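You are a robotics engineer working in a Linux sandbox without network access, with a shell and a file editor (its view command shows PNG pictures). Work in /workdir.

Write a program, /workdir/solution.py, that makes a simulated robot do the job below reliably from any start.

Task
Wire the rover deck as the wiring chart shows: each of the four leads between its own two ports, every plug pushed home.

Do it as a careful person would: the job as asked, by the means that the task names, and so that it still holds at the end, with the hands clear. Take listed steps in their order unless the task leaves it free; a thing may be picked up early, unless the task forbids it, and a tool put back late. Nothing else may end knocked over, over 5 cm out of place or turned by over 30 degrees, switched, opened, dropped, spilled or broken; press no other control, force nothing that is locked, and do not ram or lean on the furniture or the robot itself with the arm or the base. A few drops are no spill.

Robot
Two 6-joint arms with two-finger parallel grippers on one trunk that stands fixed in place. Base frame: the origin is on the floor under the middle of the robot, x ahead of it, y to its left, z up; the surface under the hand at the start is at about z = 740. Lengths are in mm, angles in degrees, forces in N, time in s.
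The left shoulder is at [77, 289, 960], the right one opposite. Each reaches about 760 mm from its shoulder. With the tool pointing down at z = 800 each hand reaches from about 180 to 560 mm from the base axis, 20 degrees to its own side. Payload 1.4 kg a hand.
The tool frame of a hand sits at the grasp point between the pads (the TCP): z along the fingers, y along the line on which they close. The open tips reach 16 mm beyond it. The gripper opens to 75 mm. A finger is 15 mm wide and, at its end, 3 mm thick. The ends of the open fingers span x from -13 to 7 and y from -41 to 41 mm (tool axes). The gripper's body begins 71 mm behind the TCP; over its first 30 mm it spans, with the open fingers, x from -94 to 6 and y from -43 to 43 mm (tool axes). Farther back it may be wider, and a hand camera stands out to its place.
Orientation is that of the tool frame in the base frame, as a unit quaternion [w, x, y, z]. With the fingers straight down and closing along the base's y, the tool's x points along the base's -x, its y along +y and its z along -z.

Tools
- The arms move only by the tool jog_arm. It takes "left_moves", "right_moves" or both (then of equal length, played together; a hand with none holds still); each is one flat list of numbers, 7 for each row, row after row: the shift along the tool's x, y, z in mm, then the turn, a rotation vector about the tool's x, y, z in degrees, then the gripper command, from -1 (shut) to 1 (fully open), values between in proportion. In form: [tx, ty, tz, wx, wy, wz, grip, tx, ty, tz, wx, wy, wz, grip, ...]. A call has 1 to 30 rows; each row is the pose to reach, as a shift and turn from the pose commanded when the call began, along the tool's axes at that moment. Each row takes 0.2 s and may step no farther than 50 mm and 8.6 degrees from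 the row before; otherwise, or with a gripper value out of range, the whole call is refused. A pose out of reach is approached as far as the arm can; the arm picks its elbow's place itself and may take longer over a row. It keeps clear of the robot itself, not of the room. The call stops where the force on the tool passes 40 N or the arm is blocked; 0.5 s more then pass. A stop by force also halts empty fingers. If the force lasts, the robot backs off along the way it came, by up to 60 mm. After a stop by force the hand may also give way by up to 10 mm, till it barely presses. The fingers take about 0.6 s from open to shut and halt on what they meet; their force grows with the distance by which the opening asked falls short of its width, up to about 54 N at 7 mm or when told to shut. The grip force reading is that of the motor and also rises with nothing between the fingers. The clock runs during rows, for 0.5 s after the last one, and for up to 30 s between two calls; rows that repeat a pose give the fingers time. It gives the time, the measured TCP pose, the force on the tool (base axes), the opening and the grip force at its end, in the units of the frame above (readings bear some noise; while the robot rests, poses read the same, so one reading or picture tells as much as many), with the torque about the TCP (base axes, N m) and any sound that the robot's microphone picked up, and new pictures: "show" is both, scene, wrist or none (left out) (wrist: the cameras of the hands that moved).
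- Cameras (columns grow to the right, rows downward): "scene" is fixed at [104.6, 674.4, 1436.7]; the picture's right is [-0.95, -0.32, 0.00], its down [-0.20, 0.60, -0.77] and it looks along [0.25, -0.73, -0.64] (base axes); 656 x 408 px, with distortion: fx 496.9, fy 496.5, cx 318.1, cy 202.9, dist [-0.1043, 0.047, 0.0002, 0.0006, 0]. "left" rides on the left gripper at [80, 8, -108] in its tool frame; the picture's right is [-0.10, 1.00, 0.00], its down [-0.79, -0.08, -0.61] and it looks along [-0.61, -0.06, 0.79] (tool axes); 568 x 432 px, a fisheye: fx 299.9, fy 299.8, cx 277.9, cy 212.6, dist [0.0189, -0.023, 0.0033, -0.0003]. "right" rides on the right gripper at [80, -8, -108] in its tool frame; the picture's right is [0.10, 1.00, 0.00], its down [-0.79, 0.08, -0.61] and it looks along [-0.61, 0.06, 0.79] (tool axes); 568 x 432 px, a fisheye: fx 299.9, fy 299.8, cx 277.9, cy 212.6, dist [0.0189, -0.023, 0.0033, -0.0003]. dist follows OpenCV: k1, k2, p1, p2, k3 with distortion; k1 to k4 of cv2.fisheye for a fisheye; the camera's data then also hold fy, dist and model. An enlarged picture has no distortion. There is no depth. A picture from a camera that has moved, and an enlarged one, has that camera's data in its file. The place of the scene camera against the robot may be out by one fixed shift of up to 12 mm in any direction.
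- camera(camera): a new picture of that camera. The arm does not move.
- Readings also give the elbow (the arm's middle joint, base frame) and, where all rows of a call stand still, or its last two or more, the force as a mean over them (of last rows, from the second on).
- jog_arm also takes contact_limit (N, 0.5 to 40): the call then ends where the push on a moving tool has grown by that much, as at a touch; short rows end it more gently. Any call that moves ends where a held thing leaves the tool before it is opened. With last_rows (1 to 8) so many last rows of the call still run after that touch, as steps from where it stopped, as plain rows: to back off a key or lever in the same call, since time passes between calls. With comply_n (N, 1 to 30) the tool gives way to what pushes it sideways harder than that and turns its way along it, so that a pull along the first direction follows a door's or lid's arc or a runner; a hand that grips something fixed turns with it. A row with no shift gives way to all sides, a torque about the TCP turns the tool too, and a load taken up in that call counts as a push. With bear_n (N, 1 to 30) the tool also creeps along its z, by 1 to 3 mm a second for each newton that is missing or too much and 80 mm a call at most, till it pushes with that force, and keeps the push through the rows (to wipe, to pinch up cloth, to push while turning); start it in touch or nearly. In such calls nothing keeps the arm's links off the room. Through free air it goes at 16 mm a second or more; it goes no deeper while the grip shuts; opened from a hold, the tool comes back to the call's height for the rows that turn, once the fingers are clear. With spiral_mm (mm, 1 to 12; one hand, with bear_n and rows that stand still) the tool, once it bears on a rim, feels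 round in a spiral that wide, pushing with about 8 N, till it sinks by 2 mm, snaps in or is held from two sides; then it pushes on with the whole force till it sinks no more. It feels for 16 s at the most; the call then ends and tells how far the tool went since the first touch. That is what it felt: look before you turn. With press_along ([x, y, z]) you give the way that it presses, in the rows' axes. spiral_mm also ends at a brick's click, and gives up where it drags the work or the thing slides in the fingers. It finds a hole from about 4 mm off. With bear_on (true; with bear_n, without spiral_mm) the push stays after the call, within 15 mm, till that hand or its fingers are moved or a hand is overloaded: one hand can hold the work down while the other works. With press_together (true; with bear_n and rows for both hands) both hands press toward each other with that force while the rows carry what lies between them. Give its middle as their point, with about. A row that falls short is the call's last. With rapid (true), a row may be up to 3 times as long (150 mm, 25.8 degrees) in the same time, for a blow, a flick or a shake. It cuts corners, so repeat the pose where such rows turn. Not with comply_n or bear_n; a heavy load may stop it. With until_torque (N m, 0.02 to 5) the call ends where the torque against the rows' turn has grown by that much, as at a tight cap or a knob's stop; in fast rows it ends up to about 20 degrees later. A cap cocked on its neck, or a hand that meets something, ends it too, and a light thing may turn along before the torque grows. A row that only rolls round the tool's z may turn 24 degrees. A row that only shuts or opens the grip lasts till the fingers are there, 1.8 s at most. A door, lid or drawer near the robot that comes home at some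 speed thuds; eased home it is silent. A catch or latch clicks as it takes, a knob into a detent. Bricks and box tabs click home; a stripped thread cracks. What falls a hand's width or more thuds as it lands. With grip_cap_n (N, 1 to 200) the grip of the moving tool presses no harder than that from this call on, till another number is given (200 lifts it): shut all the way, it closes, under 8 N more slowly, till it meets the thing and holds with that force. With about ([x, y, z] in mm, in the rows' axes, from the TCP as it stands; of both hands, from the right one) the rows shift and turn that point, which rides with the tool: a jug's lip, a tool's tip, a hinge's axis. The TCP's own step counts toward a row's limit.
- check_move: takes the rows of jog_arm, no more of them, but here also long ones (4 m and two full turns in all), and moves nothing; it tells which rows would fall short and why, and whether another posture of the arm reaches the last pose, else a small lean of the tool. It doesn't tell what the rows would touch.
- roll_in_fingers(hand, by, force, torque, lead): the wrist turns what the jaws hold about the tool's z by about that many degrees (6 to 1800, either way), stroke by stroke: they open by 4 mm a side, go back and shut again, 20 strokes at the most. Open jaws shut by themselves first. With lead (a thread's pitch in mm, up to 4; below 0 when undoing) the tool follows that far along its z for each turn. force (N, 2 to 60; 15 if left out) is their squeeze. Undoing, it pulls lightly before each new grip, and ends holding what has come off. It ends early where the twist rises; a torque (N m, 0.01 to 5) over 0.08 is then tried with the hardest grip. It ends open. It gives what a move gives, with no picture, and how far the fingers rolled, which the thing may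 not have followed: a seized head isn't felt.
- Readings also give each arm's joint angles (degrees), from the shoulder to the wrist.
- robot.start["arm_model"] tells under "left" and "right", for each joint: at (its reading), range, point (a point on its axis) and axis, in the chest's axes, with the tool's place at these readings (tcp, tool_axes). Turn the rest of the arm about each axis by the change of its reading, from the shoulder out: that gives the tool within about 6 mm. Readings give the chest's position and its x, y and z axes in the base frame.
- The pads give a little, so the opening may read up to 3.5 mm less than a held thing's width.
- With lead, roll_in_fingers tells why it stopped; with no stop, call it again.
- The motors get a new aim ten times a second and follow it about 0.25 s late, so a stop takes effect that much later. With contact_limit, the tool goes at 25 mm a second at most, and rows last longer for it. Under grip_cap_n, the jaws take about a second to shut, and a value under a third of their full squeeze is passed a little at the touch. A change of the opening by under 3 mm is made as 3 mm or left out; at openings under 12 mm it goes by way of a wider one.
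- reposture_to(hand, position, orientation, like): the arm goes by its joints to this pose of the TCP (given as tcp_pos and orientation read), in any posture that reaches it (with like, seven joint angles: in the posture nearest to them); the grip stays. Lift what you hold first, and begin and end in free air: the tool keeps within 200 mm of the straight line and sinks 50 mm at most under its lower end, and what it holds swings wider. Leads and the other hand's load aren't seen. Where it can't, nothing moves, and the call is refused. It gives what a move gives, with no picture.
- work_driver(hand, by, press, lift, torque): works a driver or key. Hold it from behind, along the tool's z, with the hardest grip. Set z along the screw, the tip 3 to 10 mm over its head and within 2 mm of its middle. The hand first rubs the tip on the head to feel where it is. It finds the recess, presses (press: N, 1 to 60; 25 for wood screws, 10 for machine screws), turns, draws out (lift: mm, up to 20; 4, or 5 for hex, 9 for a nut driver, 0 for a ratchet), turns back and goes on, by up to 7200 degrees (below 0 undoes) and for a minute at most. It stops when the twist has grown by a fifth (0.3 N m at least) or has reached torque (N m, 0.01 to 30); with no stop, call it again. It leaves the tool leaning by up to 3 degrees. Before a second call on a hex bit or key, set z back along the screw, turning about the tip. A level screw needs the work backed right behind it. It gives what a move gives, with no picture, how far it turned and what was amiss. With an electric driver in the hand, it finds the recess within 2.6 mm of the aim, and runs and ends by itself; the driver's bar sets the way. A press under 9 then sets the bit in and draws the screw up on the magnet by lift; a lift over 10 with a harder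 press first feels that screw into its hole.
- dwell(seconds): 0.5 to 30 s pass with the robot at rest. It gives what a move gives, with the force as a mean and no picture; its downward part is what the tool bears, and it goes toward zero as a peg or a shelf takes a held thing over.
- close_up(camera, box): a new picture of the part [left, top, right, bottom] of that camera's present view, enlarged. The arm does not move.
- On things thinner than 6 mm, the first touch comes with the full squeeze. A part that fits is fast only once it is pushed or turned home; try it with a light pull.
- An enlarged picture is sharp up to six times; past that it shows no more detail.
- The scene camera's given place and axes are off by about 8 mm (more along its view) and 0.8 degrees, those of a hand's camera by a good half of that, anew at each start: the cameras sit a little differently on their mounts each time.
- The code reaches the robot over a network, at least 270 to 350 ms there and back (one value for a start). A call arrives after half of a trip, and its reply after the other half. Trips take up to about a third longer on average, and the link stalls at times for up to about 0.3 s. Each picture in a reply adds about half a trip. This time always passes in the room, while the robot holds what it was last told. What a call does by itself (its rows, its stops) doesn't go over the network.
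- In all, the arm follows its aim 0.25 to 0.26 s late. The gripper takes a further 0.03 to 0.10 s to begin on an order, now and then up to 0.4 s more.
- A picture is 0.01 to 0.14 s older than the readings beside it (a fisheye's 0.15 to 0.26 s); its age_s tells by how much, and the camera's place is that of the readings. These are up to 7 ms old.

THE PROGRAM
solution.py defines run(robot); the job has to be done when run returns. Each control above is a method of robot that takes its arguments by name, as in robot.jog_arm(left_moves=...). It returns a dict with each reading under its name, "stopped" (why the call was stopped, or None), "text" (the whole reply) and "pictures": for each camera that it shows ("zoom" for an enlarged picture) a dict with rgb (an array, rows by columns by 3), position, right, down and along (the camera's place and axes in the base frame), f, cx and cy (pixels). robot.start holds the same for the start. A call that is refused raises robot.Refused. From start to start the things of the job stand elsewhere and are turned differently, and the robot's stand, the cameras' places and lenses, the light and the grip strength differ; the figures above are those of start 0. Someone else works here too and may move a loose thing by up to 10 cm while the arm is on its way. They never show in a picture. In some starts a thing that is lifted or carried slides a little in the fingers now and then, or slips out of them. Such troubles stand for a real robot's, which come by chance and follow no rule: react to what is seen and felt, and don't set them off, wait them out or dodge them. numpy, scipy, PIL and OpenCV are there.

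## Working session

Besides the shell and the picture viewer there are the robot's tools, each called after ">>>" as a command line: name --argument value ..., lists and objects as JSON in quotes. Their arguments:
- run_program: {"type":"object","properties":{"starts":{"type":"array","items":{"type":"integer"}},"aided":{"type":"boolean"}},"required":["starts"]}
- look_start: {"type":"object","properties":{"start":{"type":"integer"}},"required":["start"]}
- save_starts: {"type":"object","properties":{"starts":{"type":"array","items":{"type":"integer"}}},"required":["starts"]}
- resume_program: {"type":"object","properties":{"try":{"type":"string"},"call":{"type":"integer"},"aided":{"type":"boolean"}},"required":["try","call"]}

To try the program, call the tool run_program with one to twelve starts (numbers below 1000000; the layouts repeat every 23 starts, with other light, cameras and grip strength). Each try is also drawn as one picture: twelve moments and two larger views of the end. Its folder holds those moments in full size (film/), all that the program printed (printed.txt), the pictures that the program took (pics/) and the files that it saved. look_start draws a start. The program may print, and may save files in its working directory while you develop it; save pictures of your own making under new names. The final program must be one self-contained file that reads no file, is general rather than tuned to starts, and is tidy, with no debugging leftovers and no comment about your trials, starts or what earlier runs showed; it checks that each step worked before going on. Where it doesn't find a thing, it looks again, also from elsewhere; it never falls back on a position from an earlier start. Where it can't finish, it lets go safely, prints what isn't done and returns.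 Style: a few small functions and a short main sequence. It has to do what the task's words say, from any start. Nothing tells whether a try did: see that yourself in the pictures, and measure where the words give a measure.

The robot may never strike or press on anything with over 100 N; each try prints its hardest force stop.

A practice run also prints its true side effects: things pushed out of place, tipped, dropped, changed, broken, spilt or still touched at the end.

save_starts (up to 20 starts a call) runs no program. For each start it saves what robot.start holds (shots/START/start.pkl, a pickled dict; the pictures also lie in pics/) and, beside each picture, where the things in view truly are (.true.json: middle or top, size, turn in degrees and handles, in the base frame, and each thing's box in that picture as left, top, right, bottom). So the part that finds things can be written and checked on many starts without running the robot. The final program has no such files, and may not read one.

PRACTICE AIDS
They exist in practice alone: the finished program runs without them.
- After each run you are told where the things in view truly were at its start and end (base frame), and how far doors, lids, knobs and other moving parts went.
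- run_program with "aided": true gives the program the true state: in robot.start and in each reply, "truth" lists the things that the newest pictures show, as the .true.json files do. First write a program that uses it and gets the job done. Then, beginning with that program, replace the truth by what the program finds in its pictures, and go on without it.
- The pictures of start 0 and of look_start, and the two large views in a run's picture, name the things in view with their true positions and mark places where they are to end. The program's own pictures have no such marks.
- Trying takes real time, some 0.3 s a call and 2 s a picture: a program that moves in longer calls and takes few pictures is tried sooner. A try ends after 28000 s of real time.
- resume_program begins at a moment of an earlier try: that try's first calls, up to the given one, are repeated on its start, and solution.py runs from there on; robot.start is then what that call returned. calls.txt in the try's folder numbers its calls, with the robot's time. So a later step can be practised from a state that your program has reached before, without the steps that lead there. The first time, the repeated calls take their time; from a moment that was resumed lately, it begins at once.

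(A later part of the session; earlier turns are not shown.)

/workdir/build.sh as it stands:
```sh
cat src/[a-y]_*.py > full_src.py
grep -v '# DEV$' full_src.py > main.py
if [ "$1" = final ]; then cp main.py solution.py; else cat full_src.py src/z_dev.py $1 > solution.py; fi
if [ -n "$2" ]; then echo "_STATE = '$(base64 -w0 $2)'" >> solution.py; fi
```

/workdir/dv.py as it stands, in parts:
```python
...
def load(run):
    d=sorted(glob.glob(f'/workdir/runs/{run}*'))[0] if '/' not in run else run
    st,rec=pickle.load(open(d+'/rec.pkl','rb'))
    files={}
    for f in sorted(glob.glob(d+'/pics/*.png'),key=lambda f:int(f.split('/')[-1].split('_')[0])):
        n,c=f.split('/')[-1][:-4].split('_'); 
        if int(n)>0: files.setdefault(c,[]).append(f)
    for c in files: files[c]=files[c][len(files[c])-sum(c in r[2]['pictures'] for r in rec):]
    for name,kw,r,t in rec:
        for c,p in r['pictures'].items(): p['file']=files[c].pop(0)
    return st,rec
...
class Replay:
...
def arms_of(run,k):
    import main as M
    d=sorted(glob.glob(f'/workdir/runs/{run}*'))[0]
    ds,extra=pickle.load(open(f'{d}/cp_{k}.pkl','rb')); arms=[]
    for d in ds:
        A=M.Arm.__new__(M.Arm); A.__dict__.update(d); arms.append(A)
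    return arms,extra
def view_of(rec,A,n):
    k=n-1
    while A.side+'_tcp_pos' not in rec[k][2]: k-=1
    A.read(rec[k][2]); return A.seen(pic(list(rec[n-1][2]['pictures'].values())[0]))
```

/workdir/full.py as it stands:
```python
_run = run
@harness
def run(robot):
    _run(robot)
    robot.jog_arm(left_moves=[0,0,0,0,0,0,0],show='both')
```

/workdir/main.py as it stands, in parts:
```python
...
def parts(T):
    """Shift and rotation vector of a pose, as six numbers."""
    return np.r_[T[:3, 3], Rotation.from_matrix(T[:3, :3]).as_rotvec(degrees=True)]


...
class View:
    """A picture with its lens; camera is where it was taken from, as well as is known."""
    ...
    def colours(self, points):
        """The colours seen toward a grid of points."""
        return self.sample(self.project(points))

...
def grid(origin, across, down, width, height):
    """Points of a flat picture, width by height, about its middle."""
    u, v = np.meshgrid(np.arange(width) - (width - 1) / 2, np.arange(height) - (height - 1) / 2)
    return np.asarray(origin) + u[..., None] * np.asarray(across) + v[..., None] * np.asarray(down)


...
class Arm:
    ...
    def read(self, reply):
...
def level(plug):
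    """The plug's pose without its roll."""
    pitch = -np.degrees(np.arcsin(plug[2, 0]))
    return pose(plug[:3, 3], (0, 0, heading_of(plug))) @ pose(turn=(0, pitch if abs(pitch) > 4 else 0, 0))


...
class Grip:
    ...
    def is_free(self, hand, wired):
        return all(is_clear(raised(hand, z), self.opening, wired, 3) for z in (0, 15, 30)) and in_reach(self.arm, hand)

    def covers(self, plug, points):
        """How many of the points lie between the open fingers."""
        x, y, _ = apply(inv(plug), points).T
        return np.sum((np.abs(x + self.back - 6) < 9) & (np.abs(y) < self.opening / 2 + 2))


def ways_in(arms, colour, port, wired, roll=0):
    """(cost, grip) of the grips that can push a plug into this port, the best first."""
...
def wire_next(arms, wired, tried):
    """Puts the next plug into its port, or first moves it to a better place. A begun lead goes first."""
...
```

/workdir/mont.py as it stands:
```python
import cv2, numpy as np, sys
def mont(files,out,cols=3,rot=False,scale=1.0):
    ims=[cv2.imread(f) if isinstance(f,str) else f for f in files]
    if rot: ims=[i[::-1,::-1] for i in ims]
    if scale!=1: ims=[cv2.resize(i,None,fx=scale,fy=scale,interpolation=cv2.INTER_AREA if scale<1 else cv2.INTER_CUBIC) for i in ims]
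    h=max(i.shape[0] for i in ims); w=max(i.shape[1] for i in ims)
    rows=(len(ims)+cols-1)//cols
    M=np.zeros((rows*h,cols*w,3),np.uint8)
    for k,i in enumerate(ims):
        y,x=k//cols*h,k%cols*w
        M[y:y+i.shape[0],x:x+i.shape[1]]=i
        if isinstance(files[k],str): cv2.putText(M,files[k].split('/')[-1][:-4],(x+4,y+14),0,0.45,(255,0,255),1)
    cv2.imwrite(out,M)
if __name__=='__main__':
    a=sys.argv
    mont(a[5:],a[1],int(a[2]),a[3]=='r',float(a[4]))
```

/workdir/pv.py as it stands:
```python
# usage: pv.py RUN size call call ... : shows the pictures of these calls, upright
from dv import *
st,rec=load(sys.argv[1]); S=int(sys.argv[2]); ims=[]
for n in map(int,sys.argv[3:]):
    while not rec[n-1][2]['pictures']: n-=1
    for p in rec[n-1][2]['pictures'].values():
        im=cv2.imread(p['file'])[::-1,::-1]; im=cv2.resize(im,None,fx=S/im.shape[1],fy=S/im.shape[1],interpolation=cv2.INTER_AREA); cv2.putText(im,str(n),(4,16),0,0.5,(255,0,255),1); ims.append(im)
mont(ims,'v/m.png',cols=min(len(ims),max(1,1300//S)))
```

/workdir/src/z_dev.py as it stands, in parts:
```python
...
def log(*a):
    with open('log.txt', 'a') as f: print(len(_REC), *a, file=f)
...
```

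View /workdir/runs/038_start44/film.png

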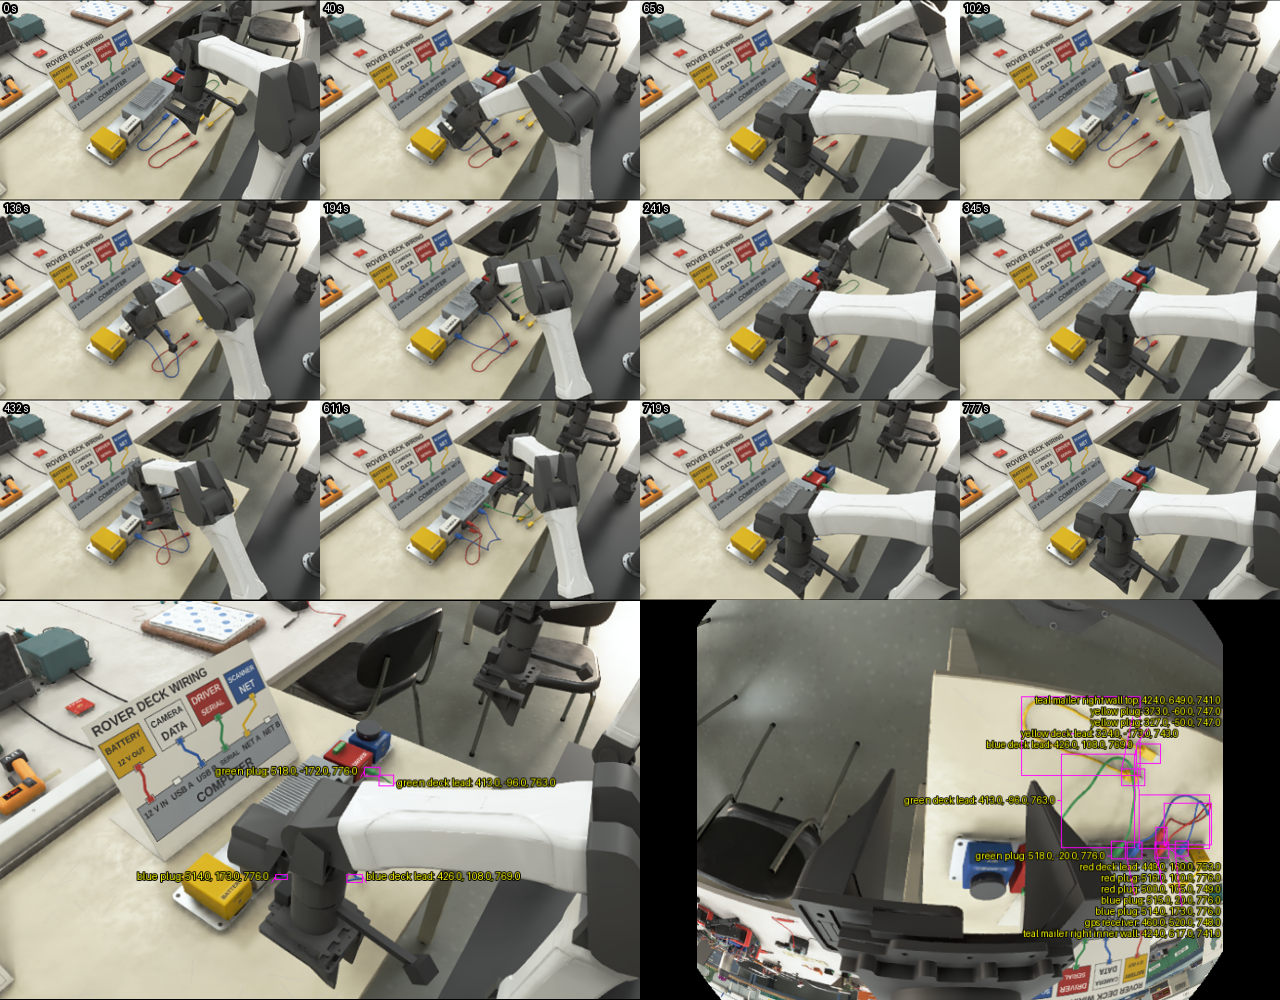

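```bash
cd /workdir && sed -n '/^292 CHECK/,/^325 CHECK/p' runs/038_start62/log.txt | cut -c1-330; sed -n '/^189 CHECK/,/^225 CHECK/p' runs/038_start62/log.txt | cut -c1-330; python3 - <<'E'
from dv import *
st,rec=load('038_start62')
for n in (306,307):
    print(n, rec[n-1][0], {k:v for k,v in rec[n-1][2].items() if k not in ('pictures',)})
E
cut -c1-700 runs/039_start62/log.txt | head -8; grep -c short runs/03[48]*/log.txt
```

```text
292 CHECKPOINT 7
303 cover 51 0 0.0
303 JOB yellow SCANNER: NET [-143.49 -164.13    0.51   -9.7 ] right 21 34 [  0. 147.   0.] None
304 REPLY None ["right hand out of reach, approached as far as the arm can: row 24 (row 24: the arm would meet the robot's body; short by 3.0 mm and 0.0 degrees)"]
305 pick [-141.16 -165.11    6.52    0.3     0.19  -10.08] hand [-3.38  0.92 57.55]
306 REPLY None ["right hand out of reach, approached as far as the arm can: row 5 (row 5: the arm would meet the robot's body; short by 4.0 mm and 0.0 degrees)"]
307 pick [-140.68 -165.76    6.99    0.18    0.04  -10.3 ] hand [ 1.81  0.92 46.23]
308 REPLY None ["right hand out of reach, approached as far as the arm can: row 7 (row 7: the arm would meet the robot's body; short by 8.0 mm and 0.0 degrees)"]
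308 down [ 1.59 -1.   42.69] [-0.6 -0.2  0.8]
309 width 0.0
312 TROUBLE the right hand is held back
312 CHECKPOINT 8
317 REPLY None ['right hand out of reach, approached as far as the arm can: row 1 (row 1: joint 4 at its end (1 is at the shoulder); short by 10.0 mm and 1.0 degrees)']
322 REPLY None ['right hand out of reach, approached as far as the arm can: row 1 (row 1: joint 4 at its end (1 is at the shoulder); short by 23.0 mm and 3.0 degrees)']
323 TROUBLE (skip) the yellow plug is not where it was
325 TUG yellow [-146.4  -157.32    7.08    0.91   -0.43  -10.32] 0
325 TROUBLE no hand gets at the yellow lead
325 CHECKPOINT 9
189 CHECKPOINT 4
213 TROUBLE (skip) no hand gets at the yellow plug
215 cover 0 0 0.0
215 JOB yellow COMPUTER: NET A [-215.09  -65.46    0.1    85.74] right 21 34 [  0. 147.   0.] None
217 pick [-214.7   -64.4     7.84    0.67   -0.21   85.27] hand [-0.84 -1.99 38.92]
219 pick [-213.92  -64.33    8.19    0.58   -0.53   85.2 ] hand [-1.35 -0.46 10.62]
220 REPLY stopped in row 7 (right hand): the force on the tool passed its limit at 40 N (the readings are from after the stop); the commanded pose is now the measured one []
225 reg 24
225 inspect COMPUTER: NET A 0.00 [0. 0. 0. 0. 0. 0.]
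225 TROUBLE the right arm halted: stopped in row 7 (right hand): the force on the tool passed its limit at 40 N (the readings are from after the stop); the commanded pose is now the measured one
225 CHECKPOINT 5
306 jog_arm {'stopped': None, 'text': "time: 641.9\nleft_tcp_pos: [276.7, 341.5, 944.9]\nleft_orientation: [0.001, -0.002, 1.0, 0.002]\nleft_contact_force: [2.6, -0.8, 0.0]\nleft_moment: [0.01, -0.05, 0.06]\nleft_grip_width: 75.0\nleft_grasp_force: 0.1\nleft_joint angles: [-8.9, -1.3, 0.0, 113.9, 67.2, 90.2, -8.7]\nleft_elbow: [74.1, 301.9, 1224.0]\nright_tcp_pos: [316.9, -156.2, 804.2]\nright_orientation: [0.279, 0.057, 0.958, -0.017]\nright_contact_force: [0.7, 0.1, 0.8]\nright_moment: [-0.04, 0.05, -0.02]\nright_grip_width: 34.5\nright_grasp_force: 0.0\nright_joint angles: [36.3, 7.3, 0.0, 144.2, 3.6, 111.6, 38.3]\nright_elbow: [102.9, -268.2, 1222.0]\nright hand out of reach, approached as far as the arm can: row 5 (row 5: the arm would meet the robot's body; short by 4.0 mm and 0.0 degrees)\nright joints allow a turn about the tool's z of: [80.0, 0.0]\nchest position: [-0.1, -0.0, 960.1]\nchest axes: [[1.0, 0.0, 0.0], [0.0, 1.0, 0.0], [0.0, 0.0, 1.0]]\nstops so far: 2, the hardest at 40 N", 'time': 641.9, 'left_tcp_pos': [276.7, 341.5, 944.9], 'left_orientation': [0.001, -0.002, 1.0, 0.002], 'left_contact_force': [2.6, -0.8, 0.0], 'left_moment': [0.01, -0.05, 0.06], 'left_grip_width': 75.0, 'left_grasp_force': 0.1, 'left_joint angles': [-8.9, -1.3, 0.0, 113.9, 67.2, 90.2, -8.7], 'left_elbow': [74.1, 301.9, 1224.0], 'right_tcp_pos': [316.9, -156.2, 804.2], 'right_orientation': [0.279, 0.057, 0.958, -0.017], 'right_contact_force': [0.7, 0.1, 0.8], 'right_moment': [-0.04, 0.05, -0.02], 'right_grip_width': 34.5, 'right_grasp_force': 0.0, 'right_joint angles': [36.3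, 7.3, 0.0, 144.2, 3.6, 111.6, 38.3], 'right_elbow': [102.9, -268.2, 1222.0], 'right hand out of reach, approached as far as the arm can': "row 5 (row 5: the arm would meet the robot's body; short by 4.0 mm and 0.0 degrees)", "right joints allow a turn about the tool's z of": [80.0, 0.0], 'chest position': [-0.1, -0.0, 960.1], 'chest axes': [[1.0, 0.0, 0.0], [0.0, 1.0, 0.0], [0.0, 0.0, 1.0]], 'stops so far': '2, the hardest at 40 N'}
307 close_up {'stopped': None, 'text': '4.10 times; it has an f, cx and cy of its own', '4.10 times; it has an f, cx and cy of its own': ''}
5 330 -160 -10 33 {'stopped': None, 'text': 'every row is in reach', 'every row is in reach': ''}
6 400 -160 -10 33 {'stopped': None, 'text': 'every row is in reach', 'every row is in reach': ''}
7 250 -230 0 0 {'stopped': None, 'text': 'every row is in reach', 'every row is in reach': ''}
8 265 -80 86 33 {'stopped': None, 'text': 'every row is in reach', 'every row is in reach': ''}
15 REPLY None ["right hand would fall short: row 2 (row 2: the arm would meet the robot's body; short by 35.0 mm and 0.0 degrees; no clear posture reaches the last pose from here; it does with the tool turned by [-22.0, 19.0, -7.0] degrees about the base axes)"]
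30 REPLY None ["right hand would fall short: row 2 (row 2: the arm would meet the robot's body; short by 44.0 mm and 0.0 degrees; no clear posture reaches the last pose from here; it does with the tool turned by [-15.0, 26.0, 0.0] degrees about the base axes)"]
46 REPLY None ["right hand would fall short: row 2 (row 2: the arm would meet the robot's body; short by 34.0 mm and 0.0 degrees; no clear posture reaches the last pose from here; it does with the tool turned by [-8.0, 11.0, 6.0] degrees about the base axes)"]
56 REPLY None ["right hand would fall short: row 2 (row 2: the arm would meet the robot's body; short by 44.0 mm and 0.0 degrees; no clear posture reaches the last pose from here; it does with the tool turned by [-6.0, 28.0, -9.0] degrees about the base axes)"]
runs/034_start30/log.txt:0
runs/034_start31/log.txt:0
runs/034_start32/log.txt:0
runs/034_start33/log.txt:0
runs/034_start34/log.txt:0
runs/034_start35/log.txt:0
runs/034_start36/log.txt:0
runs/034_start37/log.txt:0
runs/034_start39/log.txt:0
runs/034_start40/log.txt:0
runs/034_start41/log.txt:0
runs/034_start43/log.txt:0
runs/038_start44/log.txt:0
runs/038_start45/log.txt:1
runs/038_start46/log.txt:0
runs/038_start47/log.txt:0
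runs/038_start48/log.txt:0
runs/038_start49/log.txt:0
runs/038_start50/log.txt:0
runs/038_start51/log.txt:0
runs/038_start52/log.txt:0
runs/038_start53/log.txt:0
runs/038_start59/log.txt:0
runs/038_start62/log.txt:43
```

```bash
cd /workdir && grep short runs/038_start45/log.txt | cut -c1-250; python3 - <<'E'
from dv import *
st,rec=load('038_start62')
for n in (216,218,220,221,222,254,256,258):
    r=rec[n-1][2]
    print(n, rec[n-1][0], [r.get('right_'+k) for k in ('tcp_pos','contact_force','moment','joint angles','elbow')])
print(rec[219][2]['text'])
print(np.array(rec[219][1]['right_moves']).reshape(-1,7))
E
python3 pv.py 038_start62 320 214 217 219 255
```

```text
339 REPLY None ["right hand out of reach, approached as far as the arm can: row 1 (row 1: the arm can't take that pose from this posture; short by 0.0 mm and 3.0 degrees)"]
216 jog_arm [[264.9, -82.4, 799.3], [0.8, -0.5, 1.7], [-0.04, 0.06, -0.03], [39.0, 8.8, 0.0, 144.8, 1.1, 65.8, -44.4], [107.1, -262.1, 1221.1]]
218 jog_arm [[264.4, -81.3, 770.8], [-2.4, -1.2, 1.4], [0.07, -0.03, -0.06], [39.4, 15.4, 0.0, 146.8, -7.8, 66.2, -43.8], [130.1, -243.0, 1214.1]]
220 jog_arm [[263.8, -82.0, 760.6], [-1.1, -0.3, 2.9], [-0.03, -0.08, -0.03], [39.4, 18.0, 0.0, 147.0, -10.4, 66.2, -43.9], [139.0, -235.0, 1211.0]]
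221 jog_arm [[263.9, -82.0, 760.6], [-0.9, -0.6, 0.7], [0.01, -0.08, 0.0], [39.4, 18.1, 0.0, 147.0, -10.4, 66.2, -43.9], [139.0, -235.0, 1211.0]]
222 jog_arm [[264.5, -81.8, 805.4], [-0.5, -1.3, -1.5], [0.02, -0.01, 0.02], [39.3, 7.5, 0.0, 144.2, 3.0, 66.2, -44.0], [101.9, -266.0, 1221.9]]
254 jog_arm [[264.3, -83.9, 799.1], [-0.2, 0.0, 2.5], [-0.08, 0.09, -0.06], [39.0, 8.4, 0.0, 145.2, 1.1, 66.2, -44.3], [106.1, -263.0, 1221.0]]
256 jog_arm [[262.1, -80.9, 770.8], [-0.6, 0.4, 2.2], [-0.06, 0.08, -0.08], [39.8, 15.4, 0.0, 146.7, -7.3, 66.1, -43.9], [129.0, -242.0, 1215.0]]
258 jog_arm [[263.7, -82.0, 760.1], [-2.1, -1.9, 9.3], [-0.11, -0.07, -0.06], [39.4, 18.1, 0.0, 147.1, -10.6, 66.3, -43.7], [139.1, -235.2, 1210.9]]
time: 455.0
left_tcp_pos: [276.2, 343.7, 946.6]
left_orientation: [0.003, -0.001, 1.0, 0.007]
left_contact_force: [-0.1, 0.8, 1.2]
left_moment: [0.0, 0.05, 0.0]
left_grip_width: 75.0
left_grasp_force: 0.2
left_joint angles: [-9.1, -1.6, 0.0, 113.8, 67.4, 90.7, -9.0]
left_elbow: [73.1, 301.9, 1223.8]
right_tcp_pos: [263.8, -82.0, 760.6]
right_orientation: [0.222, -0.668, 0.683, 0.193]
right_contact_force: [-1.1, -0.3, 2.9]
right_moment: [-0.03, -0.08, -0.03]
right_grip_width: 34.2
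right_grasp_force: 0.0
right_joint angles: [39.4, 18.0, 0.0, 147.0, -10.4, 66.2, -43.9]
right_elbow: [139.0, -235.0, 1211.0]
right joints allow a turn about the tool's z of: [60.0, -40.0]
chest position: [-0.1, -0.0, 960.1]
chest axes: [[1.0, 0.0, 0.0001], [0.0, 1.0, 0.0], [-0.0001, 0.0, 1.0]]
stops so far: 2, the hardest at 40 N
stopped in row 7 (right hand): the force on the tool passed its limit at 40 N (the readings are from after the stop); the commanded pose is now the measured one
[[ -6.53  -2.55  -3.27   0.66   0.05   0.05  -0.09]
 [-13.13  -4.9   -6.73   1.33   0.07   0.11  -0.09]
 [-13.13  -4.9   -6.73   1.33   0.07   0.11  -0.09]
 [ -7.84  -3.56  -3.07   0.9    0.06   0.09  -0.09]
 [ -2.55  -2.07   0.46   0.46   0.04   0.08  -0.09]
 [  2.73  -0.44   3.85   0.03   0.01   0.07  -0.09]
 [  7.31   0.07  10.11   0.01   0.03   0.08  -0.09]]
```

View /workdir/v/m.png

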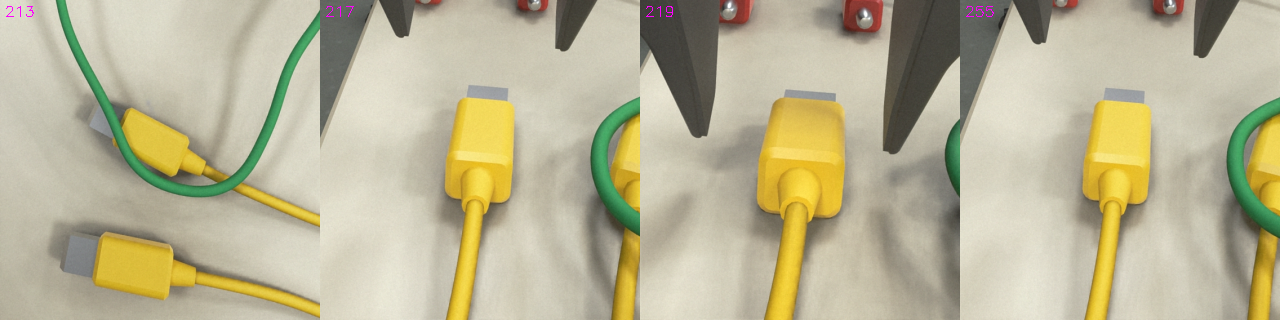

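```bash
cd /workdir && sed -n '/^40 CHECK/,/^59 CHECK/p' runs/038_start59/log.txt | cut -c1-200; python3 - <<'E'
from dv import *
st,rec=load('038_start59')
print([(n+1,rec[n][0]) for n in range(40,60)])
E
python3 pv.py 038_start59 420 48 52 55 57 59
```

```text
40 CHECKPOINT 0
55 TROUBLE (skip) no hand gets at the green plug
57 TROUBLE (skip) no hand gets at the green plug
59 TUG green [ -12.19 -161.65    5.43   -2.84    0.85   85.52] 0
59 TROUBLE no hand gets at the green lead
59 CHECKPOINT 1
[(41, 'jog_arm'), (42, 'camera'), (43, 'close_up'), (44, 'close_up'), (45, 'close_up'), (46, 'close_up'), (47, 'close_up'), (48, 'jog_arm'), (49, 'camera'), (50, 'close_up'), (51, 'close_up'), (52, 'close_up'), (53, 'jog_arm'), (54, 'jog_arm'), (55, 'close_up'), (56, 'jog_arm'), (57, 'close_up'), (58, 'jog_arm'), (59, 'camera'), (60, 'jog_arm')]
```

View /workdir/v/m.png

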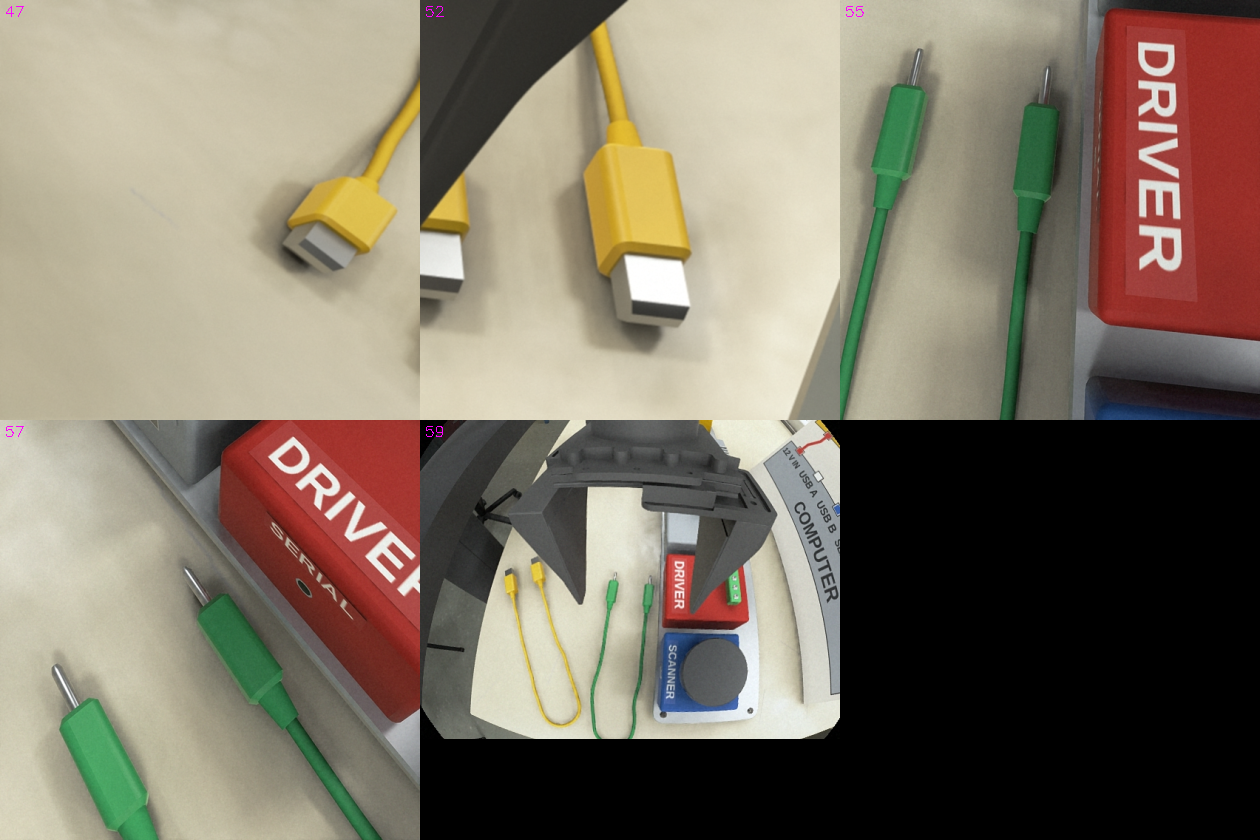

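```bash
cd /workdir && sh build.sh full.py && cat > t27.py <<'E'
from dv import *
import main as M
from main import *
run,cp,n0=sys.argv[1],int(sys.argv[2]),int(sys.argv[3])
R=Replay(run); R.n=n0
arms,wired=arms_of(run,cp)
for A in arms:
    A.robot=R; l=A._lens; A.lens=View.__new__(View); l['rgb']=np.zeros(l['rgb'],np.float32); A.lens.__dict__.update(l); A.anchored=0
cg=M.choose_grip
def spy(arms,colour,plug,port,wired,cover,spots,failed):
    print('choose',colour,parts(plug),port,len(cover),len(spots),failed)
    for price,g in ways_in(arms,colour,port,wired)[:200]:
        if g.is_free(level(plug)@g.hand,wired): print('  free',price,g.arm.side,g.back,g.covers(level(plug),cover), g.is_free(level(plug)@inv(g.held),wired)); break
    return cg(arms,colour,plug,port,wired,cover,spots,failed)
M.choose_grip=spy
try: wire_next(arms,wired,[])
except Exception as e: print(repr(e))
E
python3 t27.py 038_start59 0 40
```

```text
choose green [ -15.57 -150.56    3.66   -3.03    1.53   87.72] DRIVER: SERIAL 443 546 []
choose green [ -11.15 -151.06    6.66   -2.25   -0.84   86.81] COMPUTER: SERIAL 325 539 [None]
Trouble('no hand gets at the green lead')
```

```bash
cd /workdir && cat >> t27.py <<'E'
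E
sed -i 's/^M.choose_grip=spy/M.choose_grip=spy\nap=M.add_plugs\ndef spy2(arm,view,colour,plugs,wired):\n    n=len(plugs); ap(arm,view,colour,plugs,wired); [print("rough",R.n,arm.side,colour,parts(p)) for p in plugs[n:]]\nM.add_plugs=spy2/' t27.py && python3 t27.py 038_start59 0 40; python3 t27.py 038_start45 0 40;  python3 pv.py 038_start59 420 42 49 50
```

```text
rough 44 left red [-157.5    41.23    6.21    1.82   -0.24 -116.47]
rough 44 left red [-199.14   62.09    6.1     1.58    1.17 -114.32]
rough 45 left blue [-59.58  70.36   5.68   1.92   0.49 -60.26]
rough 46 left green [ -19.82 -145.46    6.04   -0.05   -0.32   86.25]
rough 47 left yellow [-180.5  -121.82    7.24    1.16   -0.33  116.23]
rough 50 left blue [-16.35  87.3    6.2    0.14  -1.07 -60.45]
rough 51 left green [ -12.19 -161.65    5.43   -2.84    0.85   85.52]
rough 52 left yellow [-219.66 -158.02    6.76   -0.83    0.93  116.47]
choose green [ -15.57 -150.56    3.66   -3.03    1.53   87.72] DRIVER: SERIAL 443 546 []
choose green [ -11.15 -151.06    6.66   -2.25   -0.84   86.81] COMPUTER: SERIAL 325 539 [None]
Trouble('no hand gets at the green lead')
rough 44 left red [-126.61   14.77    6.43    1.17   -1.   -107.75]
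rough 44 left red [-169.62   28.59    6.26    1.23    0.23 -107.46]
rough 46 left blue [-18.44 173.34   6.19  -1.46   0.05 -75.04]
rough 46 left blue [-62.38 161.23   6.08   0.83  -1.08 -74.78]
rough 48 left yellow [-157.27  -63.24    7.14    0.66   -0.3    59.57]
rough 48 left yellow [-196.16  -40.33    7.1    -0.21   -0.6    59.4 ]
rough 53 right green [-61.54 -45.55   6.26  -0.3   -2.18  98.1 ]
rough 53 right green [-106.61  -51.38    5.9    -1.65   -1.2    97.27]
choose blue [-14.28 170.3    6.12  -0.94  -1.2  -74.57] CAMERA: DATA 0 518 []
choose blue [-57.99 157.51   7.38   0.53  -0.99 -74.52] COMPUTER: USB B 298 553 []
  free 0.0 left 21 71 True
```

View /workdir/v/m.png

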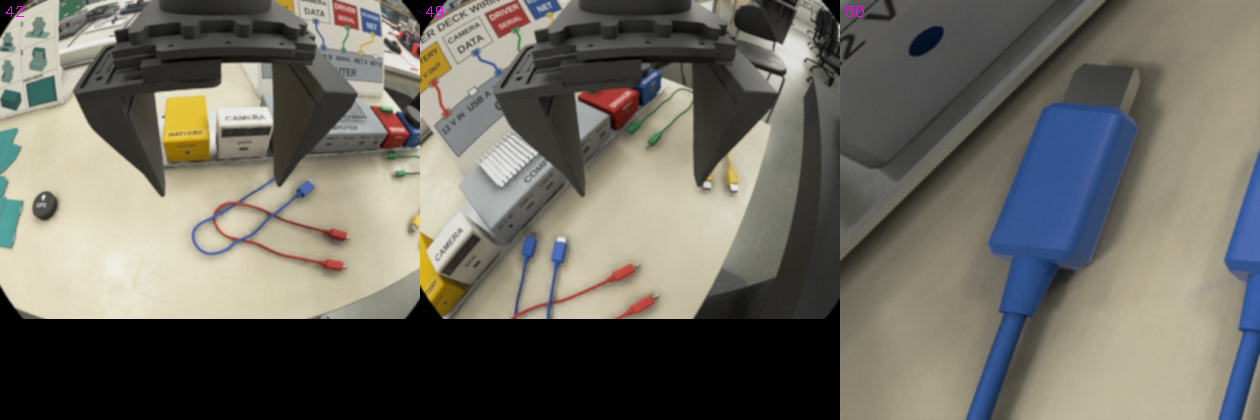

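```bash
cd /workdir && cat > t28.py <<'E'
from dv import *
from main import *
import os
best={}
for d in sorted(glob.glob('runs/0[23]*_start*')):
    s=int(d.split('start')[1])
    if os.path.exists(d+'/cp_0.pkl') and os.path.exists(d+'/rec.pkl') and int(d[5:8])>=25 and int(d[5:8]) not in (35,36,37,39): best[s%23]=d
ims=[]
for k in sorted(best):
    d=best[k]; st,rec=load(d); arms,_=arms_of(d[5:],0)
    n0=int(re.search(r'(\d+) CHECKPOINT 0',open(d+'/log.txt').read())[1])
    G=grid((-125,0,3),(0,-1.25,0),(-1.25,0,0),620,220); out=np.zeros((220,620,3),np.float32)
    for A in arms:
        l=A._lens; A.lens=View.__new__(View); l['rgb']=np.zeros(l['rgb'],np.float32); A.lens.__dict__.update(l)
        # the view of find_deck
        ns=[n+1 for n in range(n0) if rec[n][0]=='camera' and A.side in rec[n][2]['pictures']]
        v=view_of(rec,A,ns[-1]); c=v.colours(G); m=(G[...,1]*A.outward>=0); out[m]=c[m]
    im=np.uint8(out[...,::-1]).copy(); cv2.putText(im,f'{k} ({d[5:]})',(4,16),0,0.5,(255,0,255),1); ims.append(im)
print(sorted(best))
mont(ims[:12],'v/m.png',cols=2); mont(ims[12:],'v/m1.png',cols=2)
E
python3 t28.py
```

```text
[0, 1, 2, 3, 4, 5, 6, 7, 8, 9, 10, 11, 12, 13, 14, 15, 16, 17, 18, 19, 20, 21, 22]
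```

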